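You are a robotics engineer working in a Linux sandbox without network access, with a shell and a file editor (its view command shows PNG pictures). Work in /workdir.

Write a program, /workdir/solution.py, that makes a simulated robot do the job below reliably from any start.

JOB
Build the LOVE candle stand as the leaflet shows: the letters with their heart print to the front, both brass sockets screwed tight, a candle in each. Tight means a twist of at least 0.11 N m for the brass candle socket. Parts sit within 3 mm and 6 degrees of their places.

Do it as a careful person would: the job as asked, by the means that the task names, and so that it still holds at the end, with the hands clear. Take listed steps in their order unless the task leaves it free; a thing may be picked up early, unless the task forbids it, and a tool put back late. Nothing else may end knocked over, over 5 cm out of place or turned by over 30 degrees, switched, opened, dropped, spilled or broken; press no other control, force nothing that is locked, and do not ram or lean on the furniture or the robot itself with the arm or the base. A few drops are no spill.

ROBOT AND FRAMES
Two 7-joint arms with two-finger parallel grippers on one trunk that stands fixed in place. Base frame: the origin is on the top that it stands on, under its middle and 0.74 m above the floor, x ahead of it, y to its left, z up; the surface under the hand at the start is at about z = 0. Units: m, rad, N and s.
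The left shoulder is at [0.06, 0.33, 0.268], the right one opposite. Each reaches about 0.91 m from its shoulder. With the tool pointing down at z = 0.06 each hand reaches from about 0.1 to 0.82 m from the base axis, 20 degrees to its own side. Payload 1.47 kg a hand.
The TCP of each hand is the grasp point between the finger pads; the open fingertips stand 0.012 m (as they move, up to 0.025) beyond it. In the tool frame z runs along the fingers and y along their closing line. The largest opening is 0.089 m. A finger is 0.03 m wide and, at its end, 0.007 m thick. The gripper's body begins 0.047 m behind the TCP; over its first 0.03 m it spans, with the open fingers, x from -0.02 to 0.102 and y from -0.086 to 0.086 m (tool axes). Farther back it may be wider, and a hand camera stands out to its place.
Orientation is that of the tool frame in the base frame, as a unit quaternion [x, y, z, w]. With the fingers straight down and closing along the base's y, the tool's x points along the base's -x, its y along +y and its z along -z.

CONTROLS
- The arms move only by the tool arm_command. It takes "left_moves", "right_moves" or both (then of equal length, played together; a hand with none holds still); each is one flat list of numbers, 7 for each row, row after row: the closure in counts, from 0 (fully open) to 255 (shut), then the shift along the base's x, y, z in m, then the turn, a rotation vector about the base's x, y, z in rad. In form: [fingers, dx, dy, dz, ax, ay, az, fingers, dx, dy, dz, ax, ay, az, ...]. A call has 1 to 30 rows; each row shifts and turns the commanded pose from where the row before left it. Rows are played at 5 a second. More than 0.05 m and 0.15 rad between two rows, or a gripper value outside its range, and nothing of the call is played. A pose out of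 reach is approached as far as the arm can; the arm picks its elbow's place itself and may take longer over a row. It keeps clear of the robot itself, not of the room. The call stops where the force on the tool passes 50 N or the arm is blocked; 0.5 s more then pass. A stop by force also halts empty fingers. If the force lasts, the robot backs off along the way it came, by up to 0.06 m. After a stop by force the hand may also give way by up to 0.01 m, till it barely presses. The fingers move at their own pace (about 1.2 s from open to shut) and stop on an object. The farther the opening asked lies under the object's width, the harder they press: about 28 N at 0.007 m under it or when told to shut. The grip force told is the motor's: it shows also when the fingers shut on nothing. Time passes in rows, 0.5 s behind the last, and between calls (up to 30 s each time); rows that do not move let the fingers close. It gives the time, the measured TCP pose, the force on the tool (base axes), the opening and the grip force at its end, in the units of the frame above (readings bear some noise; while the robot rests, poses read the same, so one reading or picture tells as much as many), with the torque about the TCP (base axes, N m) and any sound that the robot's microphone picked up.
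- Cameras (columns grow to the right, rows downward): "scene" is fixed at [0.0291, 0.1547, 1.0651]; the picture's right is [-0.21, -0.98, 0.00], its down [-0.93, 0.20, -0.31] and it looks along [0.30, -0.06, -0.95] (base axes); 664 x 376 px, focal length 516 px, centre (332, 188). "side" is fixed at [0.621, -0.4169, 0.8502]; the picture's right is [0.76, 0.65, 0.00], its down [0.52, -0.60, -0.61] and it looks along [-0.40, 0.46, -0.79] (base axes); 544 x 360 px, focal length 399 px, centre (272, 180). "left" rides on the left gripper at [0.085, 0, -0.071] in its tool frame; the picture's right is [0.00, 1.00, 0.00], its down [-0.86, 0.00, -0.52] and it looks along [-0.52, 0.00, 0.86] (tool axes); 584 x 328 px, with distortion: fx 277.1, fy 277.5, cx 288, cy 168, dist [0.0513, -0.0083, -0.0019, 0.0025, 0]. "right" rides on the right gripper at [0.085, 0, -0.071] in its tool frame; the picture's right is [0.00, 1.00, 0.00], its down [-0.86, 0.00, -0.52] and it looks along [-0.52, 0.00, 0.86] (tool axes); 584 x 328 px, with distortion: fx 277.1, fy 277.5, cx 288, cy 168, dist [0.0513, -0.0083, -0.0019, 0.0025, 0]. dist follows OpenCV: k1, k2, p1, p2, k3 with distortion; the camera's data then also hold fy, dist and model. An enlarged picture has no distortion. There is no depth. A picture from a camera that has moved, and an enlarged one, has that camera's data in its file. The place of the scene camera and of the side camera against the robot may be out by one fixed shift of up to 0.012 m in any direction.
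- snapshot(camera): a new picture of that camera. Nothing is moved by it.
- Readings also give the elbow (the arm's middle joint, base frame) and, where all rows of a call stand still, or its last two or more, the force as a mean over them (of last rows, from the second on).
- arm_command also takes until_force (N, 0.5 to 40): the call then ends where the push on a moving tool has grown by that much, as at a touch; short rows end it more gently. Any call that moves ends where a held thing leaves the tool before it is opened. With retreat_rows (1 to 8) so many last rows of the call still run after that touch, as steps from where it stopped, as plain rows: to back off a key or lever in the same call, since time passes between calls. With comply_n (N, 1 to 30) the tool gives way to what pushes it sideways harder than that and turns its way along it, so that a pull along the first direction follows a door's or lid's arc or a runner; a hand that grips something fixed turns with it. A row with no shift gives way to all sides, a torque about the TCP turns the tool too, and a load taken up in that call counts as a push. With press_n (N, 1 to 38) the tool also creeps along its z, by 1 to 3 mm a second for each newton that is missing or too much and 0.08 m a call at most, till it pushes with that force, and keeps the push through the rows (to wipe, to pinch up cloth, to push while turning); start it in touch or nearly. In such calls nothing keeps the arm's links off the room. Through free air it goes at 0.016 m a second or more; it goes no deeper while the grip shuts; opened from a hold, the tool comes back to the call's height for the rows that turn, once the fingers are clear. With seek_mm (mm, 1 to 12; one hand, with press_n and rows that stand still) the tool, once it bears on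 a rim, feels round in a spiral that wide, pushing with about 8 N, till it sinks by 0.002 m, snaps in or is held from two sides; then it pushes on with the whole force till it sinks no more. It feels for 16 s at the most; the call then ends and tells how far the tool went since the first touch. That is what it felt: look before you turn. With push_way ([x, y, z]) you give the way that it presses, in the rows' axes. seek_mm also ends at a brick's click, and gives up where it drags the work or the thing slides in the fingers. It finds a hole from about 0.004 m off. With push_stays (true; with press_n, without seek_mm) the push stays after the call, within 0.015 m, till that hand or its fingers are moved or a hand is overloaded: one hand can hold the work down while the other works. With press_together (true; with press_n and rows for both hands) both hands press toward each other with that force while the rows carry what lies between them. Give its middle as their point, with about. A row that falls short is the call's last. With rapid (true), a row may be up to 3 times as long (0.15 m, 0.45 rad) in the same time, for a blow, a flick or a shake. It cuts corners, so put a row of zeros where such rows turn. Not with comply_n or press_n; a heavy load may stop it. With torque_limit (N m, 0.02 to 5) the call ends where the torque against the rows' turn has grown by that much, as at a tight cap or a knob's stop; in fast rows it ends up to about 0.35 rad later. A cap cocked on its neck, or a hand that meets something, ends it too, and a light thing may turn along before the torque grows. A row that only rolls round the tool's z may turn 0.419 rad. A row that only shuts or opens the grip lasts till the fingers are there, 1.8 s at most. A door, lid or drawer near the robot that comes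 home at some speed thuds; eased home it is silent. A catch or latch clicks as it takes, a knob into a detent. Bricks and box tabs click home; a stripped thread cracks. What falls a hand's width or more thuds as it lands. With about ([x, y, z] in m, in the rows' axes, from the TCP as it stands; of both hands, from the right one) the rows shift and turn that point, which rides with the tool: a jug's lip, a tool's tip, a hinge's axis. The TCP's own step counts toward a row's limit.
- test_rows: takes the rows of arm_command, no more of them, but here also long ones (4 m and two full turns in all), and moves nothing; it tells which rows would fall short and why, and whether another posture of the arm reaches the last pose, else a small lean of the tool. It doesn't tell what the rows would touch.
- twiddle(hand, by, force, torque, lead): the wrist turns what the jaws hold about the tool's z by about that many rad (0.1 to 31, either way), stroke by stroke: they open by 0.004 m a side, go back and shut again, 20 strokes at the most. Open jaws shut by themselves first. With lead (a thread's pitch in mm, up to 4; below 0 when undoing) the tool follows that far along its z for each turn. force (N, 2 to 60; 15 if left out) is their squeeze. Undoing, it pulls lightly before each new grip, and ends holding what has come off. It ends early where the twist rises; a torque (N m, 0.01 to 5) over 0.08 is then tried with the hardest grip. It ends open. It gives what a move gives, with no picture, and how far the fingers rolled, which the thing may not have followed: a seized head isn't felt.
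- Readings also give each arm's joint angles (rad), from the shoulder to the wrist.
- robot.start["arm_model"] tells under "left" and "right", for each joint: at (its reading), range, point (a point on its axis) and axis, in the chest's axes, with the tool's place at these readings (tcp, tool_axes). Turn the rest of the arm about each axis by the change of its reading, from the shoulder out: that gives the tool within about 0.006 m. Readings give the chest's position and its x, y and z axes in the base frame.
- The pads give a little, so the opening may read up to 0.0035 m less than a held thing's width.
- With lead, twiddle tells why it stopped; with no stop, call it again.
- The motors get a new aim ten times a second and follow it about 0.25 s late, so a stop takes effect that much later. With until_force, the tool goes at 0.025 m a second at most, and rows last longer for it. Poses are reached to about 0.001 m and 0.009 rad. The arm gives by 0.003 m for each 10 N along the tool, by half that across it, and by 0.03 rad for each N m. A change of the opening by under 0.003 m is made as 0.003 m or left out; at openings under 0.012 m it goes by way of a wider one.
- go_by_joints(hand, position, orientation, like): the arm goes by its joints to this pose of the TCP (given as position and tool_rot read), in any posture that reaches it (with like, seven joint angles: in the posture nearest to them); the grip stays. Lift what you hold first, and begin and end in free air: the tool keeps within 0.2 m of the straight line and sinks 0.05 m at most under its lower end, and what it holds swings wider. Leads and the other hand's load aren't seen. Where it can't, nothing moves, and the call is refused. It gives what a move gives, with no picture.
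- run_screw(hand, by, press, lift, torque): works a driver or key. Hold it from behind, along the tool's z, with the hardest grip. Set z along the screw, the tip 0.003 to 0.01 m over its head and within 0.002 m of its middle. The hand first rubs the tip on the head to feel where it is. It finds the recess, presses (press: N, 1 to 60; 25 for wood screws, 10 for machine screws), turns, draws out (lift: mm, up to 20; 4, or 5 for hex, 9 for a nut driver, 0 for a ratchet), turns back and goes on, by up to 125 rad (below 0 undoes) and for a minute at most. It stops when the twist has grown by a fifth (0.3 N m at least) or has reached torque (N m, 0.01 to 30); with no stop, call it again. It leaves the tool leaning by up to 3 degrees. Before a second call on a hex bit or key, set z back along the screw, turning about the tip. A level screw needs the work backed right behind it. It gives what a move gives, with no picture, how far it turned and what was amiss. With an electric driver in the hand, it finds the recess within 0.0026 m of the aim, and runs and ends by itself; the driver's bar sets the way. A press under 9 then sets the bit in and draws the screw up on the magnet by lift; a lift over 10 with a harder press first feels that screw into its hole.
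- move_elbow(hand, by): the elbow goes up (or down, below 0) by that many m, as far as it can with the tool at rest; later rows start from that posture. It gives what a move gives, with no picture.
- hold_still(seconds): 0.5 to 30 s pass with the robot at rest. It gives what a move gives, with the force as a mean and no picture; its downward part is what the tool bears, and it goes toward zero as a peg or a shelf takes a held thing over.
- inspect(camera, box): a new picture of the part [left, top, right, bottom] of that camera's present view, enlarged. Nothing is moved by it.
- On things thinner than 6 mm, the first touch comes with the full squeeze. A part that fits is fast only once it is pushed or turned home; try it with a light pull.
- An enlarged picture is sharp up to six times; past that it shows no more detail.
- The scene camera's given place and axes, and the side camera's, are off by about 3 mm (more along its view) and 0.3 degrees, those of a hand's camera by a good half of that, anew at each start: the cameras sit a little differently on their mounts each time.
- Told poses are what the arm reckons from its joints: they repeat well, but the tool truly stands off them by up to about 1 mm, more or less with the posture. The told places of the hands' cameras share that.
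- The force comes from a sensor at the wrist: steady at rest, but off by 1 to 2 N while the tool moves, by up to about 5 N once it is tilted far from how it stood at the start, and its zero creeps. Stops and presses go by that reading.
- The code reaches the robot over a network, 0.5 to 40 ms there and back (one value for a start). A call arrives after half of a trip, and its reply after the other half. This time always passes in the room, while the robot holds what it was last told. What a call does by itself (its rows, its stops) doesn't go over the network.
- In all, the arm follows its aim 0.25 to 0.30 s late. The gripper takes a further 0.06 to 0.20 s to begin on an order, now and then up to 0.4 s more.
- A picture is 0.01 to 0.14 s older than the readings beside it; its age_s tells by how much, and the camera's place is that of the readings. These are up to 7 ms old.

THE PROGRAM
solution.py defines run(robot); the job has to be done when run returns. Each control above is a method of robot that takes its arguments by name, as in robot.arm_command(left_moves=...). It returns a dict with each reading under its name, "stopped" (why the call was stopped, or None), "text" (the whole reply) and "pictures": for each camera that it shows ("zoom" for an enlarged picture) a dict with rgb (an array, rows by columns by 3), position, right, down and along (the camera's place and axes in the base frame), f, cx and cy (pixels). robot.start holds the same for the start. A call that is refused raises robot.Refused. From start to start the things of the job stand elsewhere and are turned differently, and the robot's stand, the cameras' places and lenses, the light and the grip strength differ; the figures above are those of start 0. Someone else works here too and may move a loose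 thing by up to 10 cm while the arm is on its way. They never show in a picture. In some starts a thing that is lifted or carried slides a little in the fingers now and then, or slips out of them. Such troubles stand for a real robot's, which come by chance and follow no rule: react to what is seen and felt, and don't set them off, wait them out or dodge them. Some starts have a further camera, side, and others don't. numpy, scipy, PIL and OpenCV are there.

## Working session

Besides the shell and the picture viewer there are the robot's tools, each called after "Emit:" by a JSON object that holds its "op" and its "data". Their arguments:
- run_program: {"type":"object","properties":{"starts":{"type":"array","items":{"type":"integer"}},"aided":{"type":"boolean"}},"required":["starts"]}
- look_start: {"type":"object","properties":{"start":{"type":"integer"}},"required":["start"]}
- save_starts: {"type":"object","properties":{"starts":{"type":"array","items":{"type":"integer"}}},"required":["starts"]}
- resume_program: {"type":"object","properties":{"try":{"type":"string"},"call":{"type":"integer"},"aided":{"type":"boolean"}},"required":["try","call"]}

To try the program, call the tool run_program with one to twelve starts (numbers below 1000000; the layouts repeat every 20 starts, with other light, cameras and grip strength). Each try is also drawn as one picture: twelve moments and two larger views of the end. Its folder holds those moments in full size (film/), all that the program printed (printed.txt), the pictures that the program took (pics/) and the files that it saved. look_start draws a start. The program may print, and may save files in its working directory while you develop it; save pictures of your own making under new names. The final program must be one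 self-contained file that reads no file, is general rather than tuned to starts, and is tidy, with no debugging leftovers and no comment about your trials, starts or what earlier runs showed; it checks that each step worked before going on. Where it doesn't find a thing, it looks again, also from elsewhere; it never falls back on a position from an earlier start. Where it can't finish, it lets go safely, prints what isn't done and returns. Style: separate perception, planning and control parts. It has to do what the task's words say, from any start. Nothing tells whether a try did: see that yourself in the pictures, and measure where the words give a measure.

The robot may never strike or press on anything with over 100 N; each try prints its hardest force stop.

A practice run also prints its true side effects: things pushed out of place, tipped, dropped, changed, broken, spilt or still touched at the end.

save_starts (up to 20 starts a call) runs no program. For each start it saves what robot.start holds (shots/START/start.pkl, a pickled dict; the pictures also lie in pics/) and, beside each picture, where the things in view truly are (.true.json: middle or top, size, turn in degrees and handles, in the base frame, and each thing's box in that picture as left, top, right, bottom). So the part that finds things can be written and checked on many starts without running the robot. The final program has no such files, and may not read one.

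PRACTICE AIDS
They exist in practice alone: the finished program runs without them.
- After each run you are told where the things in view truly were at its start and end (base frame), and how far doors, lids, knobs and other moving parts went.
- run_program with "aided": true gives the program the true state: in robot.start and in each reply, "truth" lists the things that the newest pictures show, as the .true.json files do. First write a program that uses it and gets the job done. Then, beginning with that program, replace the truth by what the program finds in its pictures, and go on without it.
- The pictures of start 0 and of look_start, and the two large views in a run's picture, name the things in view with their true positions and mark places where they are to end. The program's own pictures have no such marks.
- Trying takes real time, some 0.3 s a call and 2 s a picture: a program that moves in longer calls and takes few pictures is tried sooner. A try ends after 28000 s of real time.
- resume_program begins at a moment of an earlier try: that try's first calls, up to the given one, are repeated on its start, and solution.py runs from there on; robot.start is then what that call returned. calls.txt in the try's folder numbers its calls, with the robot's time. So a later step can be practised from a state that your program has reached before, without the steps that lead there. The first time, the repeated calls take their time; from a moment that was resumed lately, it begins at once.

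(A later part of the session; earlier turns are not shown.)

```bash
cd /workdir; cat src/e_planning.py
```

```text
# =============================================================================
# Planning: arm postures
# =============================================================================

class Kinematics:
    """One arm's joints, from the model that the robot gives of itself."""

    LIMIT_MARGINS = np.array([0.9, 0.3, 0.6, 0.3, 0.3, 0.3, 0.45])

    def __init__(self, model, chest):
        self.rest = np.array(model["at"])
        self.low, self.high = np.array(model["range"]).T
        self.points = carry(chest, model["point"])
        self.axes = unit(np.array(model["axis"]) @ chest[:3, :3].T)
        axes = Rotation.from_matrix(np.array(model["tool_axes"]).T).as_matrix()
        self.tool = chest @ frame(axes, model["tcp"])
        self.shoulder = self.points[0]
        self.outward = np.sign(self.shoulder[1])
        self.by_wall = self.outward > 0
        self.elbow_room = max(abs(self.shoulder[1]) + 0.04, self.outward * self.points[3, 1])

    def forward(self, joints):
        """The tool's pose, the elbow's place, and how each joint shifts and turns the tool."""
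        chain, points, axes = np.eye(4), [], []
        for point, axis, angle in zip(self.points, self.axes, joints - self.rest):
            points.append(carry(chain, point))
            axes.append(chain[:3, :3] @ axis)
            spin = cv2.Rodrigues(axis * angle)[0]
            chain = chain @ frame(spin, point - spin @ point)
        tool = chain @ self.tool
        return tool, points[3], np.hstack([np.cross(axes, tool[:3, 3] - points), axes]).T

    def strain(self, joints, tool, seed):
        """What a posture lacks: the tool off its pose, joints near their ends or in line, the elbow out of place."""
        reached, elbow, slopes = self.forward(joints)
        twist = cv2.Rodrigues(reached[:3, :3] @ tool[:3, :3].T)[0].ravel()
        near_end = 1 - np.minimum(joints - self.low, self.high - joints) / self.LIMIT_MARGINS
        agility = np.linalg.svd(slopes * np.repeat([1.0, 0.3], 3)[:, None], compute_uv=False)[-1]
        ahead, out, height = (elbow - self.shoulder) * (1, self.outward, 1)
        faults = np.r_[2 * near_end, (0.07 - agility) / 0.025, (out - 0.015) / 0.025, (-0.15 - out) / 0.05,
                       (0.08 - height) / 0.03, self.by_wall * (-0.14 - ahead) / 0.02]
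        return np.r_[(reached[:3, 3] - tool[:3, 3]) / MM, 300 * twist, np.maximum(0, faults),
                     0.5 * joints[2], 0.05 * (joints - seed)]

    def posture(self, tool):
        """The least strained joint angles that hold the tool at its pose, and their cost."""
        fits = [least_squares(self.strain, np.clip(seed, self.low + 0.01, self.high - 0.01), args=(tool, seed),
                              bounds=(self.low, self.high), max_nfev=40, ftol=1e-3) for seed in self._seeds(tool)]
        best = min(fits, key=lambda f: f.cost)
        return best.x, best.cost

    def _seeds(self, tool):
        for swing in (0.8, -0.8):
            joints = np.array([self.axes[0][2] * self.bearing(tool), -0.5, swing, 2.4, 0.0, 1.2, 0.0])
            joints[6] = wrap(self.wrist_sense * (heading_of(tool) - heading_of(self.forward(joints)[0])))
            yield joints

    def trace(self, joints, poses):
        """The postures in which the arm follows the poses: it moves its joints as little as it can."""
        path = [joints]
        for pose in poses:
            for _ in range(3):
                tool, _, slopes = self.forward(joints)
                miss = np.r_[pose[:3, 3] - tool[:3, 3], rotvec(pose @ inverse(tool))]
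                wanted = joints + np.linalg.lstsq(slopes, miss, rcond=0.003)[0]
                free = (wanted > self.low) & (wanted < self.high)
                joints = np.clip(joints + np.linalg.lstsq(slopes * free, miss, rcond=0.003)[0], self.low, self.high)
            path.append(joints)

    def reaches(self, joints, poses):
        return distance(self.forward(self.trace(joints, poses)[-1])[0], poses[-1]) < 3 * MM

    def elbow_excess(self, path, allowance=0.0):
        """How far the elbow gets beyond its room, or beyond where it sets out, in these postures."""
        out = [self.outward * self.forward(joints)[1][1] for joints in path]
        return max(out) - max(out[0], self.elbow_room + allowance)

    def spares_wall(self, joints, poses):
        """Whether the elbow stays off the wall, if there is one at its side, while the tool follows the poses."""
        return not self.by_wall or self.elbow_excess(self.trace(joints, poses), 0.03) < 0.01

    def excess(self, path):
        """The elbow's excess, and some more if a joint nears its end: there the arm may swing its elbow round."""
        room = np.minimum(path - self.low, self.high - path).min()
        return max(0.0, self.elbow_excess(path)) + (0.03 + 0.1 * self.by_wall) * ramp(room, 0.1, 0.02)

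    @property
    def wrist_sense(self):
        """+1 if the last joint turns a tool that points down anticlockwise, else -1."""
        return -np.sign(self.axes[6] @ self.tool[:3, 2])

    def bearing(self, tool):
        return np.arctan2(*(tool[:2, 3] - self.shoulder[:2])[::-1])

    def spin_between(self, tool, joints, goal, goal_joints):
        """The yaw from one pose to the next, the way round that the wrist's range allows."""
        about = self.wrist_sense * (goal_joints[6] - joints[6]) + self.bearing(goal) - self.bearing(tool)
        return about + wrap(heading_of(goal) - heading_of(tool) - about)


# =============================================================================
# Planning: paths that keep clear
# =============================================================================

SLIDE_ROOM, TRAVEL_HEIGHT = 20 * MM, 0.22
Crossing = collections.namedtuple("Crossing", "excess poses")
Swing = collections.namedtuple("Swing", "leaving arriving posture")


def between(start, goal, spin=None, stride=0.04):
    """Poses along a straight move, each within a row's reach of the last; spin is its yaw."""
    spin = wrap(heading_of(goal) - heading_of(start)) if spin is None else spin
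    lean = rotvec(turn(z=-spin) @ goal @ inverse(start))
    way = goal[:3, 3] - start[:3, 3]
    count = int(max(np.linalg.norm(way) / stride, (abs(spin) + np.linalg.norm(lean)) / 0.14)) + 1
    return [frame((turn(z=t * spin) @ turn(*t * lean) @ start)[:3, :3], start[:3, 3] + t * way)
            for t in np.arange(1, count + 1) / count]


def waiting_pose(scene, outward):
    """Where a hand waits: high up, on its own side of the stand."""
    y = 0.3 * outward if scene.stand is None else np.clip(scene.stand.pose[1, 3] + 0.4 * outward, -0.5, 0.5)
    return shift(0.42, y, 0.30) @ pointing_down(np.pi)


class Obstacles:
    """The table, the walls beyond it, its things and the other arm, as points to keep away from.

    The essential ones leave the other arm to the robot's own care, and take the walls a little less cautiously.
    """

    def __init__(self, scene, things, other_arm=()):
        self.points = np.vstack([carry(pose, shape.skin) for shape, pose in things + list(other_arm)])
        self.far_corner, self.bumps = scene.far_corner() + (0 if other_arm else (0.01, 0.03)), scene.bumps
        self.essential = Obstacles(scene, things) if other_arm else self

    def clearance(self, tools, opening, load=None, floor=0.0):
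        """The least room, up to 3 cm, around the hand and its load over these poses.

        A load is a thing posed in the tool frame. Whatever lies under the floor height is left out.
        """
        bodies = [Thing(make_hand(round(opening / MM)), np.eye(4))] + ([load] if load else [])
        points, least = self.points[self.points[:, 2] >= floor], 0.03
        for tool, (shape, offset) in itertools.product(tools, bodies):
            corners = carry(tool @ offset, shape.corners)
            least = min(least, (self.far_corner - corners[:, :2]).min(), least if floor else corners[:, 2].min())
            local = carry(inverse(tool @ offset), points)
            local = local[np.linalg.norm(local - shape.middle, axis=1) < shape.radius + 0.03]
            for solid in shape.solids:
                low, high = solid.corners.min(axis=0) - 0.03, solid.corners.max(axis=0) + 0.03
                least = solid.distance(local[np.all((local > low) & (local < high), axis=1)]).min(initial=least)
        return least

    def passage(self, poses, opening, load, lowest):
        """The poses at the lowest height of the TCP at which all is clear, even if the load slides down."""
        best = (-np.inf, None)
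        for height in np.arange(lowest, max(lowest, 0.34) + 0.01, 0.015):
            level = [at_height(pose, height) for pose in poses]
            room = self.clearance([raised(pose, -SLIDE_ROOM) for pose in level], opening, load)
            best = max(best, (room, level), key=lambda option: round(option[0], 3))
            if room > 0.016:
                break
        return best[1]


def crossing(kinematics, obstacles, start, joints, goal, lowest, opening, load):
    """A level way from over start to over goal, as low as can be. It bends away from the robot to spare the elbow."""
    spin, ways = kinematics.spin_between(start, joints, goal, kinematics.posture(goal)[0]), []
    for leaving, arriving in ((0.0, 0.0), (0.3, 0.0), (0.0, 0.3), (0.38, 0.0), (0.38, 0.38)):
        out, back = (shift(x=max(0.0, x - pose[0, 3])) @ pose for x, pose in ((leaving, start), (arriving, goal)))
        poses = between(start, out, stride=0.03) + between(out, back, spin, 0.03) + between(back, goal, stride=0.03)
        poses = obstacles.essential.passage([start] + poses, opening, load, lowest)
        path = kinematics.trace(joints, between(start, poses[0]) + poses + between(poses[-1], goal))
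        ways.append(Crossing(kinematics.excess(path), poses))
        if not ways[-1].excess:
            break
    return min(ways, key=lambda way: round(way.excess, 2))


def swing(kinematics, obstacles, start, joints, goal, lowest, opening, load):
    """A way by the joints from over start to over goal, to the posture that leads down to the best one there."""
    goal_joints = kinematics.posture(goal)[0]
    heights = np.arange(lowest, max(lowest, 0.29) + 0.01, 0.03)
    for (around, allowance), height in itertools.product(((obstacles, 0.0), (obstacles.essential, 0.02)), heights):
        leaving, arriving = (at_height(pose, max(height, pose[2, 3])) for pose in (start, goal))
        first = kinematics.trace(joints, between(start, leaving))[-1]
        last = kinematics.trace(goal_joints, between(goal, arriving))[-1]
        path = np.linspace(first, last, int(np.abs(last - first).max() / 0.12) + 3)
        room = around.clearance([kinematics.forward(joints)[0] for joints in path], opening, load)
        if room > 0.025 and kinematics.elbow_excess(path, allowance) < 0.01:
            return Swing(leaving, arriving, last)
    return None


def viewpoints(kinematics, mount, obstacles, point, standoff, sides):
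    """Tool poses that aim the hand's camera at a point from several sides, as far as they can be taken."""
    for side in sides:
        tool = pointing_down(kinematics.bearing(shift(*point)) + np.pi + side)
        camera = tool @ mount
        tool = shift(*(point - standoff * camera[:3, 2] - camera[:3, 3])) @ tool
        if obstacles.clearance([tool], FULL_OPENING) > 0.025 and kinematics.posture(tool)[1] < 1.0:
            yield tool


# =============================================================================
# Planning: how to take a part, where to bring it, and how to turn it
# =============================================================================

JAW_ROOM = 20 * MM


@dataclasses.dataclass(eq=False)
class Grasp:
    """The tool's pose in a part's frame, the part's width between the pads, and how much wider the jaws come down."""

    tool: np.ndarray
    width: float
    cost: float
    room: float = JAW_ROOM

    @property
    def opening(self):
        return self.width + self.room


Transfer = collections.namedtuple("Transfer", "cost grasp source target")
Drag = collections.namedtuple("Drag", "cost start end")
NO_TRANSFER, NO_DRAG = Transfer(np.inf, None, None, None), Drag(np.inf, None, None)
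SOCKET_GRASP = Grasp(shift(z=32 * MM) @ pointing_down(0), 2 * SOCKET_RADIUS, 0.0)


def upright_grasps(shape):
    """Ways to hold an upright part."""
    if shape is SOCKET:
        return [SOCKET_GRASP]
    if shape is CANDLE:
        return [Grasp(shift(z=85 * MM) @ pointing_down(0), 2 * CANDLE_RADIUS, 0.0)]
    middle = -8 * MM if shape.name == "L" else 0.0
    return [Grasp(shift(middle, 0, 40 * MM + 0.01 * pitch) @ pointing_down(yaw) @ turn(y=pitch),
                  LETTER_THICKNESS, 0.4 * pitch) for pitch in (0.0, 0.25, 0.5) for yaw in (np.pi, 0.0)]


def fallen_grasps(shape, pose, leans, shares=(0.2,), rooms=(JAW_ROOM,)):
    """Ways to hold a part however it lies, clear of the ground.

    The fingers lean by these angles, and stand off the part's middle by these shares of its length.
    """
    corners, length = carry(pose, shape.corners), np.ptp(shape.corners[:, 2])
    across = [unit(np.cross(pose[:3, 2], UP))] if shape.walls and abs(pose[2, 2]) < 0.9 else list(pose[:3, :2].T)
    across += [pose[:3, 2]] * (shape is SOCKET)
    axes = [sign * axis for axis in across if abs(axis[2]) < 0.5 for sign in (1, -1)]
    for share, lean, y in itertools.product(shares, leans, axes):
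        x = unit(np.cross(UP, y))
        anchor = carry(pose, shape.middle) + share * length * (pose[:3, 2] if abs(pose[:3, 2] @ y) < 0.5 else x)
        tool = frame(np.column_stack([x, y, np.cross(x, y)]), anchor) @ turn(y=lean) @ shift(z=-10 * MM)
        fingers = carry(tool, make_hand(round(np.ptp(corners @ y) / MM), False).corners)
        tool = raised(tool, max(0.0, corners[:, 2].min() + 2 * MM - fingers[:, 2].min()))
        skin = carry(inverse(tool) @ pose, shape.skin)
        near = skin[(np.abs(skin[:, 0]) < 17 * MM) & (skin[:, 2] < finger_reach(0.03))]
        pinched = near[(np.abs(near[:, 0]) < 11 * MM) & (near[:, 2] < finger_reach(0.03) - 3 * MM), 1]
        if len(pinched) > 4 and np.ptp(near[:, 1]) < np.ptp(pinched) + 4 * MM:
            tool = inverse(pose) @ tool @ shift(y=(near[:, 1].max() + near[:, 1].min()) / 2)
            cost = 2.5 * abs(share - 0.2) + 0.3 * abs(lean - 0.4)
            yield from (Grasp(tool, np.ptp(near[:, 1]), cost + (room < JAW_ROOM), room) for room in rooms)


def alike(shape, pose):
    """The poses that are the same to a part: an upright round one may be turned about its axis."""
    return [pose @ turn(z=yaw) for yaw in np.arange(24 if shape.walls and abs(pose[2, 2]) > 0.9 else 1) * np.pi / 12]


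def descent(tool):
    return [raised(tool, height) for height in (0.0, 0.02, 0.045, 0.07, 0.11)]


def has_room(obstacles, tool, opening):
    return all(obstacles.clearance([pose], opening) > 1 * MM for pose in descent(tool))


def hand_cost(kinematics, obstacles, tool, opening):
    """How awkward it is to come down to this pose with the jaws open; infinite if it cannot be done."""
    if not has_room(obstacles, tool, opening):
        return np.inf
    way, (joints, cost) = descent(tool), kinematics.posture(tool)
    if cost > 4.0 or not kinematics.reaches(joints, between(tool, at_height(tool, TRAVEL_HEIGHT + 0.02))):
        return np.inf
    tight = ramp(obstacles.clearance(way, opening, floor=0.04), 0.02, 0.0)
    bumped = sum(gap(tool, bump) < 0.02 and angle_between(tool, bump) < 0.6 for bump in obstacles.bumps)
    return cost + 0.02 * joints[6] ** 2 + tight + 2 * bumped + 30 * kinematics.excess(kinematics.trace(joints, way))


def fitting(obstacles, poses, grasps):
    """The grasps for which there is room at one of the part's poses, the best first."""
    return (grasp for grasp in sorted(grasps, key=lambda g: g.cost)
            if any(has_room(obstacles, pose @ grasp.tool, grasp.opening) for pose in poses))


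def handiest(kinematics, obstacles, poses, grasp):
    """Of the part's poses, the one at which this grasp is least awkward, after its cost."""
    costs = [hand_cost(kinematics, obstacles, pose @ grasp.tool, grasp.opening) for pose in poses]
    return min(zip(costs, poses), key=lambda option: option[0], default=(np.inf, None))


def plan_transfer(kinematics, obstacles, part, targets, grasps):
    """The best way for one arm to take a part and bring it to one of the target poses."""
    best = NO_TRANSFER
    for grasp in itertools.islice(fitting(obstacles, targets, grasps), 10):
        if grasp.cost >= best.cost:
            break
        taking, source = handiest(kinematics, obstacles, alike(*part), grasp)
        if grasp.cost + taking >= best.cost:
            continue
        leaving, target = handiest(kinematics, obstacles, targets, grasp)
        cost = grasp.cost + taking + leaving
        if cost < best.cost:
            start, goal = source @ grasp.tool, raised(target @ grasp.tool, 0.015)
            way = crossing(kinematics, obstacles, start, kinematics.posture(start)[0], goal,
                           max(start[2, 3], goal[2, 3]) + 0.03, grasp.width, Thing(part.shape, inverse(grasp.tool)))
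            best = min(best, Transfer(cost + 30 * way.excess, grasp, source, target), key=lambda t: t.cost)
    return best


def free_spots(scene, kinematics, obstacles, count=5):
    """Places on the bare table within an arm's easy reach, with as much room around them as can be had."""
    ys = [thing.middle[1] for thing in scene.boards() + [scene.stand]]
    spots = np.array(list(itertools.product(np.arange(0.14, 0.52, 0.02), np.arange(min(ys), max(ys) + 0.01, 0.02))))
    room = KDTree(obstacles.points[obstacles.points[:, 2] < 0.2, :2]).query(spots)[0]
    reach = np.linalg.norm(spots - kinematics.shoulder[:2], axis=1)
    usable = (room > 0.045) & (reach > 0.24) & (kinematics.outward * (spots[:, 1] - ys[-1]) > -0.1)
    merit, chosen = np.where(usable, np.minimum(room, 0.09) - 0.05 * np.abs(spots[:, 1] - ys[-1]), -np.inf), []
    while len(chosen) < count and np.isfinite(merit.max()):
        chosen.append(spots[merit.argmax()])
        merit[np.linalg.norm(spots - chosen[-1], axis=1) < 0.08] = -np.inf
    return chosen


def on_spots(shape, attitude, spots):
    """Poses of a part in this attitude on the table at the spots, facing eight ways."""
    places = [(x, y, 0, yaw) for x, y in spots for yaw in np.arange(8) * np.pi / 4]
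    return list(spread_over(shape, grounded(shape, attitude), np.reshape(places, (-1, 4))))


def plan_righting(kinematics, obstacles, part, spots):
    """A transfer that stands a fallen part up, or else lays it down where that can be done next."""
    def rights(grasp):
        return grasp.tool[2, 2] < -0.45

    def awkwardness(pose):
        return min([10.0] + [hand_cost(kinematics, obstacles, pose @ grasp.tool, grasp.opening)
                             for grasp in filter(rights, fallen_grasps(shape, pose, [0.8]))])

    shape, pose = part
    leans, shares = np.arange(-0.6, 1.1, 0.2), np.arange(-0.4, 0.5, 0.2)
    grasps = list(fitting(obstacles, alike(*part)[::3], fallen_grasps(shape, pose, leans, shares, (JAW_ROOM, 9 * MM))))
    plan = plan_transfer(kinematics, obstacles, part, on_spots(shape, np.eye(4), spots), filter(rights, grasps))
    if plan.grasp is not None or not grasps:
        return plan
    lowered = turn(*(tilt_of(pose) - np.pi / 2) * unit(np.cross(pose[:3, 2], UP))) @ pose
    lying = on_spots(shape, lowered if abs(pose[2, 2]) < 0.9 else turn(x=np.pi / 2), spots)
    for then, target in sorted(zip(map(awkwardness, lying), lying), key=lambda option: option[0])[:8]:
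        if 10 + then < plan.cost - 1:
            other = plan_transfer(kinematics, obstacles, part, [raised(target, 15 * MM)], grasps)
            plan = min(plan, other._replace(cost=10 + then + other.cost), key=lambda p: p.cost)
    return plan


def plan_drag(kinematics, obstacles, part):
    """Where to press the shut fingers on a part that is hemmed in, and where to draw them to make room around it."""
    def drawback(way):
        return 0.1 * np.linalg.norm(way) - min(around.query((skin + way)[:, :2])[0].min(), 0.04)

    skin, heights, floor = carry(part.pose, part.shape.skin), obstacles.points[:, 2], part.bottom + 3 * MM
    around = KDTree(obstacles.points[(heights > floor) & (heights < 0.2), :2])
    spot = skin.mean(axis=0)
    spot[2] = skin[np.linalg.norm((skin - spot)[:, :2], axis=1) < 12 * MM, 2].max()
    tools = [shift(*spot) @ pointing_down(yaw) @ turn(y=lean) @ shift(z=-finger_reach(0.0))
             for yaw in np.arange(12) * np.pi / 6 for lean in (0.0, 0.3, -0.3)]
    starts = [(hand_cost(kinematics, obstacles, tool, 0.0) + np.pi - tilt_of(tool), tool) for tool in tools]
    starts = sorted((start for start in starts if np.isfinite(start[0])), key=lambda start: start[0])
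    ways = [carry(turn(z=yaw), (length, 0, 0)) for yaw in np.arange(16) * np.pi / 8 for length in (0.02, 0.04, 0.06)]
    for way, (cost, tool) in itertools.product(sorted(ways, key=drawback), starts):
        load, path = Thing(part.shape, inverse(tool) @ part.pose), between(tool, shift(*way) @ tool, stride=0.01)
        at_first = min(0.0, obstacles.clearance([tool], 0.0, load, floor))
        if (obstacles.clearance(path, 0.0, load, floor) > at_first - 1 * MM
                and np.isfinite(hand_cost(kinematics, obstacles, path[-1], 0.0))):
            return Drag(cost + 100 * drawback(way), tool, path[-1])
    return NO_DRAG


def screwing_arc(kinematics, obstacles, position):
    """The heading at which a clockwise stroke about a position starts, and how far it may turn."""
    step, opening = np.pi / 12, SOCKET_GRASP.opening
    headings = kinematics.bearing(shift(*position)) + np.pi + np.arange(9, -10, -1) * step
    clear = [obstacles.clearance([shift(*position) @ pointing_down(h)], opening, floor=0.04) > 8 * MM for h in headings]
    for steps in range(15, 3, -1):
        starts = [k for k in range(len(headings) - steps) if all(clear[k:k + steps + 1])]
        if starts:
            return headings[starts[len(starts) // 2]], steps * step
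    return None
```

```bash
cd /workdir; cat src/g_control.py src/h_skills.py
```

```text
# =============================================================================
# Control: one arm with its gripper and camera
# =============================================================================

class Setback(Exception):
    """A step did not go as planned. The place, if known, is where a part has gone astray."""

    def __init__(self, message, place=None):
        super().__init__(message)
        self.place = place


class Arm:
    """Moves one hand and takes its pictures. The readings are shared between both arms."""

    MAX_ROWS = 30

    def __init__(self, robot, readings, side):
        self.robot, self.readings, self.side = robot, readings, side
        chest = frame(np.array(readings["chest axes"]).T, readings["chest position"])
        self.kinematics = Kinematics(readings["arm_model"][side], chest)
        self.outward = self.kinematics.outward
        self.aim, self.closure, self.load, self.load_width = self.tool, 0.0, None, 0.0
        self.mount_error, self.calibrated = np.eye(4), False
        wide = View(readings["pictures"][side])
        self.mount, self.wide = inverse(self.tool) @ wide.told, wide

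    def _reading(self, name):
        return np.array(self.readings[f"{self.side}_{name}"])

    @property
    def tool(self):
        return frame(Rotation.from_quat(self._reading("tool_rot")).as_matrix(), self._reading("position"))

    @property
    def joints(self):
        return self._reading("joint angles")

    @property
    def elbow(self):
        return self._reading("elbow")

    @property
    def opening(self):
        return float(self._reading("width"))

    @property
    def force(self):
        return self._reading("ft_force")

    @property
    def twist(self):
        return self._reading("torque")[2]

    @property
    def held(self):
        """The load as a thing in the base frame."""
        return Thing(self.load.shape, self.tool @ self.load.pose)

    def _order(self, control, **arguments):
        """Calls one of the robot's moves, and tells why it stopped, if it did."""
        reply = control(**arguments)
        self.readings.update({k: v for k, v in reply.items() if k != "pictures"})
        if self.load and self.opening < self.load_width - 6 * MM:
            lost, self.load, self.aim = self.held, None, self.tool
            raise Setback(f"the {lost.shape.name} has slipped out of the fingers", lost.middle)
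        return reply["stopped"]

    def _rows(self, start, poses):
        steps = [np.r_[self.closure, b[:3, 3] - a[:3, 3], rotvec(b @ inverse(a))]
                 for a, b in zip([start] + poses, poses)]
        return {f"{self.side}_moves": np.concatenate(steps).tolist()}

    def follow(self, poses, **options):
        """Plays a row for each pose, and tells why it stopped, if it did.

        The joints settle a little off their aim, so the aim is only drawn toward the reading.
        """
        for k in range(0, len(poses), self.MAX_ROWS):
            part = poses[k:k + self.MAX_ROWS]
            if not self.kinematics.spares_wall(self.joints, part):
                raise Setback(f"the {self.side} elbow would come too near the wall")
            stopped = self._order(self.robot.arm_command, **self._rows(self.aim, part), **options)
            if stopped or distance(part[-1], self.tool) > 2 * MM or angle_between(part[-1], self.tool) > 0.03:
                self.aim = self.tool
            else:
                self.aim = midway(part[-1], self.tool, 0.3)
            if stopped or distance(part[-1], self.tool) > 10 * MM:
                return stopped
        return None

    def _check_arrival(self, goal, stopped=None):
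        if stopped or distance(goal, self.tool) > 5 * MM or angle_between(goal, self.tool) > 0.05:
            raise Setback(f"the {self.side} hand did not get there: {stopped or 'out of reach'}")

    def move(self, *goals, stride=0.04):
        """Goes straight from goal to goal, or raises a Setback."""
        legs = zip((self.aim,) + goals, goals)
        poses = [pose for leg in legs for pose in between(*leg, stride=stride)]
        self._check_arrival(goals[-1], self.follow(poses + [goals[-1]]))

    def feel_down(self, goal, force=5, stride=4 * MM):
        """Goes to the goal slowly, and tells whether something stopped it."""
        touched = self.follow(between(self.aim, goal, stride=stride), until_force=force) is not None
        if not touched:
            self._check_arrival(goal)
        return touched

    def rest(self, rows=2, **options):
        return self.follow([self.aim] * rows, **options)

    def set_opening(self, opening):
        self.closure = float(np.clip(255 * (1 - opening / FULL_OPENING), 0, 255))
        self.rest(1)

    def go_by_joints(self, goal, posture):
        """Goes to the goal in this posture, and tells whether the robot has found a way."""
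        orientation = Rotation.from_matrix(goal[:3, :3]).as_quat()
        try:
            stopped = self._order(self.robot.go_by_joints, hand=self.side, position=goal[:3, 3].tolist(),
                                  orientation=orientation.tolist(), like=posture.tolist())
        except self.robot.Refused:
            return False
        self.aim = self.tool
        if stopped:
            raise Setback(f"the {self.side} hand did not get there: {stopped}")
        return True

    def look(self, point=None, radius=None):
        """The hand camera's whole picture, or the part of it around a point, enlarged.

        The camera's told place shifts a little against the tool's; a load keeps its place before the camera.
        """
        if point is None:
            picture = self.robot.snapshot(camera=self.side)["pictures"][self.side]
        else:
            self.wide.pose = self.tool @ self.mount @ self.mount_error
            size = self.wide.size
            share = np.clip(2 * radius * self.wide.pixels_per_metre(point) / size[1], 0.2, 0.95)
            corner = np.clip(self.wide.project(point) - share * size / 2, 0, (1 - share) * size)
            box = [int(v) for v in np.r_[corner, corner + share * size]]
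            picture = self.robot.inspect(camera=self.side, box=box)["pictures"]["zoom"]
        view = View(picture, self.mount_error, [(make_hand(round(self.opening / MM), False), self.tool)])
        before, self.mount = self.mount, inverse(self.tool) @ view.told
        if self.load:
            self.load.pose = self.mount @ inverse(before) @ self.load.pose
        return view


# =============================================================================
# Control: travelling, taking, putting in and screwing
# =============================================================================

TIGHT = 0.16
ON_TABLE = np.array([3 * MM, 3 * MM, 0, 0, 0, 0.03])
IN_SEAT = np.array([0.7 * MM, 0.7 * MM, 0.7 * MM, 0.02, 0.02, 0.02])
TRIAL_OFFSETS = [side * MM * np.array(offset) for offset, side in itertools.product(
    [(0, 0), (1.2, 0), (2.4, 0), (0.6, 0.8), (0.6, -0.8), (3.6, 0), (1.8, 0.8), (1.8, -0.8)], (1, -1))]


class Hand(Arm):
    """An arm that works on the things of a scene."""

    def __init__(self, robot, readings, side, scene):
        super().__init__(robot, readings, side)
        self.scene, self.load_is_seated = scene, False

    def obstacles(self, without=()):
        """The things on the table, the robot's own columns, and the other arm where it waits."""
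        (x, y, _), waiting = self.kinematics.shoulder, waiting_pose(self.scene, -self.outward)
        columns = [Thing(COLUMN, shift(*place)) for place in ((0, 0), (x, y), (x, -y))]
        other_arm = [Thing(WAITING_ARM, placed(x, -y, 0, np.arctan2(waiting[1, 3] + y, waiting[0, 3] - x))),
                     Thing(make_hand(round(FULL_OPENING / MM)), waiting)]
        return Obstacles(self.scene, self.scene.things(without) + columns, other_arm)

    def cross(self, goal, lowest=0.0):
        """Goes up and across to over the goal: with a load low and straight, else by the joints."""
        def plan(planner):
            return planner(self.kinematics, obstacles, self.aim, self.joints, goal, height, self.opening, self.load)

        obstacles, far = self.obstacles(), self.load is None and gap(self.aim, goal) > 0.05
        height = TRAVEL_HEIGHT if far else max(lowest, goal[2, 3], self.aim[2, 3])
        by_joints = plan(swing) if self.load is None or plan(crossing).excess > 0.01 else None
        if by_joints and by_joints.leaving[2, 3] > self.aim[2, 3] + 2 * MM:
            self.move(by_joints.leaving)
        if not (by_joints and self.go_by_joints(by_joints.arriving, by_joints.posture)):
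            self.move(*plan(crossing).poses)

    def travel(self, goal):
        self.cross(goal)
        if distance(self.aim, goal) > 2 * MM:
            self.move(goal, stride=0.025)

    def wait_aside(self):
        goal = waiting_pose(self.scene, self.outward)
        if distance(goal, self.aim) > 0.03:
            self.travel(goal)

    def align(self, offset, goal):
        """Corrects the hand's level place and its turn till a frame that rides with the tool is over the goal."""
        for _ in range(4):
            pose = self.tool @ offset
            if gap(pose, goal) < 0.35 * MM and angle_between(pose, goal) < 0.012:
                return
            self.aim = midway(self.tool, self.aim, 0.5)
            self.move(at_height(goal, pose[2, 3]) @ inverse(offset))

    def refit(self, thing, views, spread, least=0.5):
        """Updates a thing's pose from new views, if they show it about where it was."""
        blockers = self.scene.things([thing]) + ([self.held] if self.load else [])
        seen = track(views, thing, spread, blockers)
        if seen.support < least:
            raise Setback(f"the {thing.shape.name} is not where it was", thing.middle)
        thing.pose = seen.pose

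    def refit_load(self, view=None, fitter=fit_held):
        """Updates how the part sits in the fingers."""
        shape = self.load.shape
        view = view or self.look(self.held.middle, shape.radius + (0.025 if shape is SOCKET else 0.01))
        seen = fitter(view, self.held, self.tool, [thing for thing in self.scene.things() if thing.shape not in BOARDS])
        if shape is SOCKET and seen.support < 0.4:
            raise Setback("the socket does not show in the fingers")
        self.load.pose = inverse(self.tool) @ seen.pose

    def surround(self, part, tool):
        """Feels its way down till the open fingers are around a part."""
        if self.feel_down(tool) and self.tool[2, 3] > tool[2, 3] + 3 * MM:
            self.scene.bumps.append(tool)
            raise Setback(f"the hand met something beside the {part.shape.name}", part.middle)

    def grip(self, part, grasp):
        self.set_opening(0.0)
        if abs(self.opening - grasp.width) > 5 * MM:
            self.set_opening(grasp.opening)
            raise Setback(f"the fingers missed the {part.shape.name}", part.middle)
        self.load, self.load_width = Thing(part.shape, inverse(self.tool) @ part.pose), self.opening

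    def take(self, part, grasp):
        """Comes down around an upright part, looking at it again on the way, and grips it."""
        def tool_over(room):
            return at_height(part.pose @ grasp.tool, part.top + room)

        spread = ON_TABLE * (1, 1, 0, 0, 0, not part.shape.walls)
        self.set_opening(grasp.opening)
        self.cross(part.pose @ grasp.tool, part.top + 0.04)
        self.refit(part, [self.look(part.middle, part.shape.radius + 0.04)], spread)
        self.move(at_height(tool_over(0), self.aim[2, 3]), tool_over(0.04), stride=0.025)
        above = self.look(part.middle, 1.3 * part.shape.radius)
        self.refit(part, [above], spread)
        self.move(tool_over(0.04))
        self.surround(part, part.pose @ grasp.tool)
        self.refit(part, [above, self.look(part.middle, part.shape.radius)], spread / 4)
        self.align(np.eye(4), part.pose @ grasp.tool)
        self.grip(part, grasp)
        self.scene.loose.remove(part)
        self.refit_load()

    def take_fallen(self, part, grasp):
        """Comes down around a part that lies as it has just been seen, and grips it."""
        tool = part.pose @ grasp.tool
        self.set_opening(grasp.opening)
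        self.cross(tool, part.top + 0.05)
        self.move(at_height(tool, part.top + 0.05), stride=0.025)
        self.surround(part, tool)
        self.grip(part, grasp)
        self.scene.loose.remove(part)

    def drag(self, part, plan):
        """Presses the shut fingers lightly on a part and draws it along. Gives its likely place then."""
        self.set_opening(0.0)
        self.cross(plan.start, plan.start[2, 3] + 0.04)
        self.move(raised(plan.start, 0.03), stride=0.025)
        if not self.feel_down(raised(plan.start, 8 * MM)):
            self.feel_down(raised(plan.start, -6 * MM), stride=1.5 * MM)
        self.scene.loose.remove(part)
        self.move(raised(self.tool, -1.5 * MM))
        self.follow(between(self.aim, at_height(plan.end, self.aim[2, 3]), stride=4 * MM), until_force=20)
        self.move(raised(self.aim, 0.02), stride=5 * MM)
        return part.middle + (plan.end - plan.start)[:3, 3]

    def lift(self):
        self.move(raised(self.aim, 0.025), stride=6 * MM)

    def set_down(self, target):
        """Brings the load to a pose on the table, lowers it till it bears, and lets go."""
        tool = target @ inverse(self.load.pose)
        self.cross(tool, tool[2, 3] + 0.04)
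        if not self.feel_down(raised(tool, 0.01)):
            self.feel_down(raised(tool, -0.025), force=3, stride=1.5 * MM)
        return self.let_go()

    def carry_to(self, seat, turned):
        """Brings the load to just over its seat; a round part is turned as given."""
        def tool_at(height):
            return raised(self.scene.seat_pose(seat) @ turned, height) @ inverse(self.load.pose)

        obstacles = self.obstacles()
        height = next((h for h in np.arange(seat.entry + 0.04, 0.15, 0.01)
                       if obstacles.clearance([tool_at(h)], self.opening, self.load) > 0.02), 0.15)
        self.cross(tool_at(0), tool_at(height)[2, 3])
        self.refit_load()
        self.refit(self.scene.stand, [self.look()], ON_TABLE, 0.6)
        self.move(at_height(tool_at(height), self.aim[2, 3]), tool_at(height), stride=0.02)
        if self.feel_down(tool_at(seat.entry + 6 * MM)):
            self.move(raised(self.tool, seat.entry + 6 * MM), stride=5 * MM)

    def lower(self, seat, turned, offset):
        """Lowers the load, offset along the tool's x and y, till it bears. Gives its height over the seat then."""
        goal = shift(*self.tool[:2, :2] @ offset) @ self.scene.seat_pose(seat) @ turned
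        self.align(self.load.pose, goal)
        if not self.feel_down(raised(self.aim, goal[2, 3] - 8 * MM - self.held.pose[2, 3]), stride=1.5 * MM):
            raise Setback(f"the {seat.name} meets nothing where its seat should be")
        return self.held.pose[2, 3] - goal[2, 3]

    def gauge(self, seat, turned):
        """Sets the load on the rim of its seat, which tells how far it has slid down in the fingers."""
        slide = self.lower(seat, turned, (0, 13 * MM)) - seat.entry
        self.load.pose = inverse(self.tool) @ raised(self.held.pose, -slide)
        self.move(raised(self.tool, 6 * MM), stride=5 * MM)
        if seat.shape is not CANDLE:
            self.refit_load(self.look(self.scene.seat_pose(seat)[:3, 3], 0.055), fit_tipped)

    def put_in(self, seat, turned):
        """Lines the load up with its seat and lowers it; a socket only as far as its thread."""
        for trial, offset in enumerate(TRIAL_OFFSETS):
            view = self.look(self.scene.seat_pose(seat)[:3, 3], 0.055)
            self.refit_load(None if seat.shape is CANDLE else view)
            self.refit(self.scene.stand, [view], ON_TABLE / 5, 0.3)
            if self.lower(seat, turned, offset) < max(seat.play, seat.entry - 5 * MM):
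                self.load_is_seated = True
                return
            self.move(raised(self.tool, seat.entry + 4 * MM), stride=5 * MM)
            if seat.shape is not SOCKET and trial % 3 == 0:
                self.gauge(seat, turned)
        raise Setback(f"the {seat.name} does not go in")

    def release(self, room=0.8 * JAW_ROOM):
        part, self.load = self.held, None
        self.set_opening(self.opening + room)
        return part

    def let_go(self):
        """Opens the fingers and draws them off the part."""
        part, self.load_is_seated = self.release(), False
        self.move(raised(self.aim, max(0.02, part.top + 0.04 - self.aim[2, 3])), stride=0.01)
        return part

    def check_seat(self, seat):
        """Looks down at a seat whose part has just been let go."""
        part = Thing(seat.shape, self.scene.seat_pose(seat))
        self.refit(part, [self.look(part.middle, part.shape.radius)], IN_SEAT)
        if not self.scene.is_in(seat, part):
            raise Setback(f"the {seat.name} does not sit in its seat", part.middle)

    def roll(self, angle, axis, way=(0, 0, 0), **options):
        """Turns the hand about an upright axis through a pose, and shifts it meanwhile."""
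        count = int(abs(angle) / (0.27 if np.pi - tilt_of(self.aim) < 0.025 else 0.14)) + 1
        about = shift(*axis[:3, 3])
        return self.follow([shift(*t * np.array(way)) @ about @ turn(z=t * angle) @ inverse(about) @ self.aim
                            for t in np.arange(1, count + 1) / count], **options)

    def steady_twist(self):
        readings = []
        for _ in range(3):
            self.rest(1)
            readings.append(self.twist)
        return np.mean(readings)

    def follow_stand(self, seat, socket):
        """Finds the stand again by the socket on it: it creeps while that is turned."""
        stand, view = self.scene.stand, self.look(socket.middle, 0.06)
        socket.pose = shift(*socket.pose[:3, 3])
        self.refit(socket, [view], np.array([1.5 * MM, 1.5 * MM, 0.5 * MM, 0, 0, 0]))
        stand.pose = shift(*(socket.pose - self.scene.seat_pose(seat))[:2, 3]) @ stand.pose
        stand.pose = fit([view], STAND, stand.pose, (0.3 * MM, 0.3 * MM, 0, 0, 0, 0.03), 2 * MM,
                         [socket] + self.scene.things([stand]), shift(*socket.pose[:3, 3])).pose

    def regrip(self, seat, heading):
        """Opens, turns back to the heading, centres the hand on the socket and grips again."""
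        socket = self.release(12 * MM)
        self.roll((heading - heading_of(self.aim) + 0.5) % (2 * np.pi) - 0.5, socket.pose)
        self.follow_stand(seat, socket)
        tool = placed(*socket.pose[:3, 3], heading) @ SOCKET_GRASP.tool
        self.move(tool)
        self.align(np.eye(4), tool)
        self.grip(socket, SOCKET_GRASP)

    def tighten(self, idle):
        """Turns on in small steps while reading the twist, and tells whether it is tight."""
        twists = []
        for _ in range(12):
            self.roll(-0.035, self.held.pose)
            twists.append(self.steady_twist() - idle)
            if len(twists) > 1 and np.mean(twists[-2:]) >= TIGHT:
                return True
        return False

    def screw(self, seat, heading, arc):
        """Turns the socket that stands on its thread, stroke by stroke, till it is tight."""
        stroke, home, self.load_is_seated = arc - 0.3, self.held.pose, True
        for _ in range(int((THREAD_LENGTH / THREAD_PITCH + 3) * 2 * np.pi / stroke)):
            idle = self.steady_twist()
            way = np.r_[np.clip((home - self.held.pose)[:2, 3], -2 * MM, 2 * MM), -THREAD_PITCH * stroke / (2 * np.pi)]
            if self.roll(-stroke, self.held.pose, way, torque_limit=0.1) and self.tighten(idle):
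                break
            self.regrip(seat, heading)
        else:
            raise Setback(f"the {seat.name} does not get tight")
        socket = self.let_go()
        self.follow_stand(seat, socket)
        if socket.pose[2, 3] > STAND_TOP + 2 * MM:
            raise Setback(f"the {seat.name} has stuck on its thread")

    def park_load(self):
        """Stands or lays the load on a free spot; if it gets to none, sets it down right where it is."""
        obstacles, grasp = self.obstacles(), Grasp(inverse(self.load.pose), self.opening, 0.0)
        spots = free_spots(self.scene, self.kinematics, obstacles)
        for attitude in (np.eye(4), self.held.pose):
            cost, target = handiest(self.kinematics, obstacles, on_spots(self.load.shape, attitude, spots), grasp)
            try:
                if np.isfinite(cost):
                    return self.set_down(target)
            except Setback:
                if self.load is None:
                    raise
        return self.set_down(grounded(*self.held))

    def withdraw(self):
        """Ends with empty fingers, well over the table. Gives the part that it had to park, if any."""
        self.aim = self.tool
        if self.load and self.load_is_seated:
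            self.let_go()
        self.load_is_seated = False
        if self.aim[2, 3] < 0.2:
            up = at_height(self.aim, 0.2)
            upright = self.kinematics.spares_wall(self.joints, between(self.aim, up))
            self.move(up if upright else shift(x=0.2 - self.aim[2, 3]) @ up, stride=0.02)
        return self.park_load() if self.load else None
```

```bash
cd /workdir; cat src/i_survey.py src/j_job.py
```

```text
# =============================================================================
# The job: looking about
# =============================================================================

TABLE = ((0.10, 0.62), (-0.62, 0.64))
BEHIND = ((0.40, 0.90), (-0.50, 0.50))


class Surveyor:
    """Takes the hands' cameras about the table, and keeps the scene up to date."""

    def __init__(self, robot, hands, scene):
        self.robot, self.hands, self.scene = robot, hands, scene

    def hands_for(self, point):
        """Both hands, first the one on whose side of the stand the point lies."""
        return sorted(self.hands, key=lambda hand: hand.outward * (self.scene.stand.pose[1, 3] - point[1]))

    def make_room_for(self, hand):
        for other in self.hands:
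            if other is not hand:
                other.wait_aside()

    def tour(self, hand, point, sides):
        """Takes the hand from one viewpoint on a point to the next."""
        self.make_room_for(hand)
        hand.set_opening(FULL_OPENING)
        for tool in viewpoints(hand.kinematics, hand.mount, hand.obstacles(), point, 0.3, sides):
            hand.travel(tool)
            yield tool

    def overview(self):
        """Pictures of the whole table, two by each hand."""
        views = []
        for hand in self.hands:
            hand.set_opening(FULL_OPENING)
            hand.wait_aside()
            views.append(hand.look())
        for hand in self.hands:
            hand.travel(shift(0.45, 0.1 * hand.outward, 0.30) @ pointing_down(np.pi + 0.5 * hand.outward))
            views.append(hand.look())
            hand.wait_aside()
        return views

    def find_fixtures(self):
        scene, views = self.scene, self.overview()
        stands = identify(views, [STAND], lambda shape: [shift(z=STAND_TOP)], TABLE, [], 0.3)
        if not stands:
            raise Setback("the stand is not to be seen")
        if scene.stand and abs(wrap(yaw_of(stands[0].pose) - yaw_of(scene.stand.pose))) > np.pi / 2:
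            stands[0].pose = stands[0].pose @ turn(z=np.pi)
        scene.stand = stands[0]
        scene.fixtures = identify(views, BOARDS, lambda shape: [shift(z=BOARD_TOP)], TABLE, stands, 0.35)
        above = View(self.robot.snapshot(camera="scene")["pictures"]["scene"])
        scene.fixtures += identify(views + [above], [LEAFLET], lambda shape: [np.eye(4)], BEHIND, [], 0.35)
        left = self.hands[0].kinematics
        left.elbow_room = max(left.elbow_room, scene.far_corner()[1] - 0.13)

    def calibrate_camera(self, hand):
        """Turns the hand over the stand to learn how its camera sits, and just how the stand lies."""
        self.make_room_for(hand)
        stand, views = self.scene.stand, []
        over = shift(*stand.pose[:2, 3], 0.16)
        for side in (-1.6, -0.55, 0.55, 1.6):
            hand.travel(over @ pointing_down(hand.kinematics.bearing(over) + np.pi + side))
            views.append(hand.look())
        error, seen = max((calibrate(views, stand.pose @ turn(z=yaw)) for yaw in (0, np.pi)),
                          key=lambda result: result[1].support)
        if seen.support < 0.8:
            raise Setback("the stand does not show clearly")
        hand.mount_error, hand.calibrated, stand.pose = error, True, seen.pose

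    @staticmethod
    def look_closer(hand, seen, views, spread, blockers):
        """Fits a thing again, with an enlarged picture of it added to the views."""
        close = hand.look(seen.middle, 1.3 * seen.shape.radius)
        seen = fit(views + [close], *seen, spread, 2 * MM, blockers, shift(*seen.middle))
        return max(seen, Sighting(*seen, [close], blockers), key=lambda s: s.support)

    def review_seats(self):
        """Looks at the stand from two sides, and notes which parts are in their seats."""
        scene, stand, views = self.scene, self.scene.stand, []
        hand = max(self.hands, key=lambda h: h.outward * (stand.pose[1, 3] - 0.05))
        square = wrap(2 * (yaw_of(stand.pose) + np.pi / 2 - hand.kinematics.bearing(stand.pose))) / 2
        sides = square + np.array([-0.4, 0.4, 0.0, -0.8, 0.8])
        for _ in itertools.islice(self.tour(hand, stand.middle + 0.04 * UP, sides), 2):
            views += [hand.look(carry(stand.pose, (x, 0, 0.04)), 0.1) for x in (-0.09, 0.09)]
        hand.refit(stand, views, ON_TABLE)
        before, scene.filled = scene.filled, []
        for seat in before + [seat for seat in SEATS if seat not in before][:1]:
            blockers = [stand] + [Thing(other.shape, scene.seat_pose(other)) for other in before if other is not seat]
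            guesses = [raised(scene.seat_pose(seat), rise) for rise in (0, 2 * MM, THREAD_LENGTH)]
            seen = max((fit(views, seat.shape, guess, IN_SEAT, 2 * MM, blockers)
                        for guess in guesses[:3 if seat.shape is SOCKET else 1]), key=lambda s: s.support)
            if 0.3 < seen.support < 0.65:
                seen = self.look_closer(hand, seen, views, IN_SEAT, blockers)
            if seen.support < (0.45 if seat in before else 0.55) or not scene.is_in(seat, seen):
                continue
            if seat.shape is SOCKET and seat not in before:
                scene.loose.append(Thing(SOCKET, shift(*seen.pose[:3, 3])))
            elif seat.shape.name in "OV" and print_faces_front(views, *seen, blockers) is False:
                scene.loose.append(Thing(seat.shape, scene.seat_pose(seat) @ turn(z=np.pi)))
            else:
                scene.filled.append(seat)

    def examine(self, point, reach, shapes, fallen=False, most_views=5):
        """Looks at a place from several sides for missing parts of these shapes: upright ones, or fallen ones too."""
        def rests_of(shape):
            return upright_rests(shape) + (fallen_rests(shape) if fallen else [])

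        scene, hand, views = self.scene, self.hands_for(point)[0], []
        area, rocking = tuple((c - reach, c + reach) for c in point[:2]), 0.3 * fallen
        for _ in itertools.islice(self.tour(hand, point, (-0.7, 0.7, 0.0, 1.6, -1.6)), most_views):
            views.append(hand.look(point, 1.3 * reach))
            wanted = [shape for shape in scene.missing() if shape in shapes] * (len(views) > 1)
            for part in identify(views, wanted, rests_of, area, scene.things(), 0.4, rocking):
                if fallen or part.support < 0.7:
                    spread = (2 * MM, 2 * MM, 3 * MM * fallen, 0.045 * fallen, 0.045 * fallen, 0.05)
                    part = self.look_closer(hand, part, views, spread, scene.things())
                if part.support > 0.6:
                    self.admit(part, views)
            if not any(shape in shapes for shape in scene.missing()):
                return

    def admit(self, part, views):
        """Adds a part to the scene; an upright O or V only once its printed side is known."""
        if tilt_of(part.pose) < 0.05:
            part.pose = placed(*part.pose[:3, 3], yaw_of(part.pose))
            front = part.shape.name not in "OV" or print_faces_front(views, *part, self.scene.things())
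            if front is None:
                return
            part.pose = part.pose @ turn(z=0 if front else np.pi)
        self.scene.loose.append(part)

    def sweep(self, shape, place):
        """Searches the table for a part, in ever wider circles about the place where it went astray."""
        scene = self.scene
        ys = [thing.middle[1] for thing in scene.boards() + [scene.stand]]
        grid = itertools.product(np.arange(0.16, 0.56, 0.13), np.arange(min(ys) - 0.15, max(ys) + 0.2, 0.15), [0.02])
        for point in [np.r_[place[:2], 0.02]] + sorted(map(np.array, grid), key=lambda p: np.linalg.norm(p - place)):
            if shape in scene.missing():
                self.examine(point, 0.1, [shape], fallen=True, most_views=3)

    def survey(self, place):
        """Finds everything anew. The place is where a part has last gone astray, if any has."""
        scene = self.scene
        self.find_fixtures()
        scene.loose = []
        if all(hand.calibrated for hand in self.hands):
            self.review_seats()
        for hand in self.hands:
            if not hand.calibrated:
                self.calibrate_camera(hand)
        for board in scene.boards():
            shapes = list(LETTERS.values()) if board.shape is LETTER_BOARD else [SOCKET, CANDLE]
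            if any(shape in shapes for shape in scene.missing()):
                self.examine(board.middle + 0.04 * UP, 0.11, shapes)
        for shape in dict.fromkeys(scene.missing()):
            self.sweep(shape, scene.stand.middle if place is None else place)


# =============================================================================
# The job: building the stand
# =============================================================================

class Job:
    ROUNDS = 14

    def __init__(self, robot):
        readings, self.scene = dict(robot.start), Scene()
        self.hands = [Hand(robot, readings, side, self.scene) for side in ("left", "right")]
        self.surveyor, self.refused = Surveyor(robot, self.hands, self.scene), robot.Refused
        self.attempts = collections.Counter()

    def stand_aside(self, part):
        """Stands a part upright on a free spot, or brings it a step nearer to that, and looks how it rests."""
        def best_of(planner):
            options = [(planner(hand.kinematics, hand.obstacles([part])), hand) for hand in self.hands]
            return min(options, key=lambda option: option[0].cost + 2 * self.attempts[part.shape, option[1]])

        plan, hand = best_of(lambda *arm: plan_righting(*arm, part, free_spots(self.scene, *arm)))
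        if plan.grasp is None and tilt_of(part.pose) > 0.05:
            plan, hand = best_of(lambda *arm: plan_drag(*arm, part))
        if not np.isfinite(plan.cost):
            raise Setback(f"the {part.shape.name} is out of reach", part.middle)
        self.attempts[part.shape, hand] += 1
        self.surveyor.make_room_for(hand)
        if isinstance(plan, Drag):
            place = hand.drag(part, plan)
        else:
            part.pose = plan.source
            hand.take_fallen(part, plan.grasp)
            hand.lift()
            place = hand.set_down(plan.target).middle
        hand.withdraw()
        self.surveyor.sweep(part.shape, place)

    def stand_up_fallen(self):
        for _ in range(8):
            fallen = [part for part in self.scene.loose if tilt_of(part.pose) > 0.05]
            if not fallen:
                return
            self.stand_aside(fallen[0])
        raise Setback(f"the {fallen[0].shape.name} does not stay upright")

    def plan_for(self, seat, part):
        """The transfer of an upright part to the seat, the hand for it and, for a socket, the arc to turn it in."""
        goal, options = self.scene.seat_pose(seat), []
        for hand in self.surveyor.hands_for(part.middle):
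            obstacles, targets, arc = hand.obstacles([part]), alike(seat.shape, goal), None
            if seat.shape is SOCKET:
                arc = screwing_arc(hand.kinematics, obstacles, (goal @ SOCKET_GRASP.tool)[:3, 3])
                targets = [placed(*goal[:3, 3], arc[0])] if arc else []
            plan = plan_transfer(hand.kinematics, obstacles, part, targets, upright_grasps(seat.shape))
            reaching_over = len(options) * (0.5 + 3 * hand.kinematics.by_wall)
            plan = plan._replace(cost=plan.cost + reaching_over + self.attempts[seat, hand])
            options.append((plan, hand, part, arc))
            if plan.cost < 1.0:
                break
        return min(options, key=lambda option: option[0].cost)

    def choose(self, seat):
        """The best plan for a seat. While there is none, it stands aside what may be in the way, or else the part."""
        def room_left_by(other):
            return 0.1 if other is part else min(gap(other.pose, pose) for pose in (part.pose, scene.seat_pose(seat)))

        scene = self.scene
        for _ in range(4):
            parts = [part for part in scene.loose if part.shape is seat.shape]
            parts = [part for part in parts if scene.is_in(seat, part)] or parts
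            if not parts:
                raise Setback(f"the {seat.name} is not to be seen")
            plan, hand, part, arc = min((self.plan_for(seat, part) for part in parts), key=lambda p: p[0].cost)
            if plan.grasp is not None:
                return plan, hand, part, arc
            self.stand_aside(min(scene.loose, key=room_left_by))
            self.stand_up_fallen()
        raise Setback(f"the {seat.name} is out of reach")

    def fill(self, seat):
        scene, (plan, hand, part, arc) = self.scene, self.choose(seat)
        started = seat.shape is SOCKET and scene.is_in(seat, part)
        self.attempts[seat, hand] += 1
        self.surveyor.make_room_for(hand)
        part.pose = at_height(plan.target, part.pose[2, 3]) if started else plan.source
        turned = inverse(scene.seat_pose(seat)) @ plan.target
        hand.take(part, plan.grasp)
        if not started:
            hand.lift()
            hand.carry_to(seat, turned)
            hand.put_in(seat, turned)
        if arc:
            hand.screw(seat, *arc)
        else:
            hand.let_go()
            hand.check_seat(seat)
        scene.filled.append(seat)

    def undone(self):
        return [seat for seat in SEATS if seat not in self.scene.filled]

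    def build(self):
        """Works through the seats in rounds. After a setback it frees its hands and looks at everything anew."""
        place, setbacks = None, collections.Counter()
        for _ in range(self.ROUNDS):
            try:
                for hand in self.hands:
                    part = hand.withdraw()
                    place = place if part is None else part.middle
                self.surveyor.survey(place)
                self.stand_up_fallen()
                for seat in self.undone():
                    self.fill(seat)
                self.surveyor.review_seats()
                if not self.undone():
                    return
            except (Setback, self.refused) as setback:
                print(f"Setback: {setback}.")
                place = place if getattr(setback, "place", None) is None else setback.place
                setbacks[str(setback), len(self.undone())] += 1
                if max(setbacks.values()) == 4:
                    return

    def finish(self):
        """Leaves both hands empty and clear of the things, and reports."""
        for step in [hand.withdraw for hand in self.hands] + [hand.wait_aside for hand in self.hands]:
            try:
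                step()
            except (Setback, self.refused) as setback:
                print(f"Setback: {setback}.")
        print("Not done: " + ", ".join(seat.name for seat in self.undone()) if self.undone() else "Done.")


def run(robot):
    job = Job(robot)
    try:
        job.build()
    finally:
        job.finish()
```

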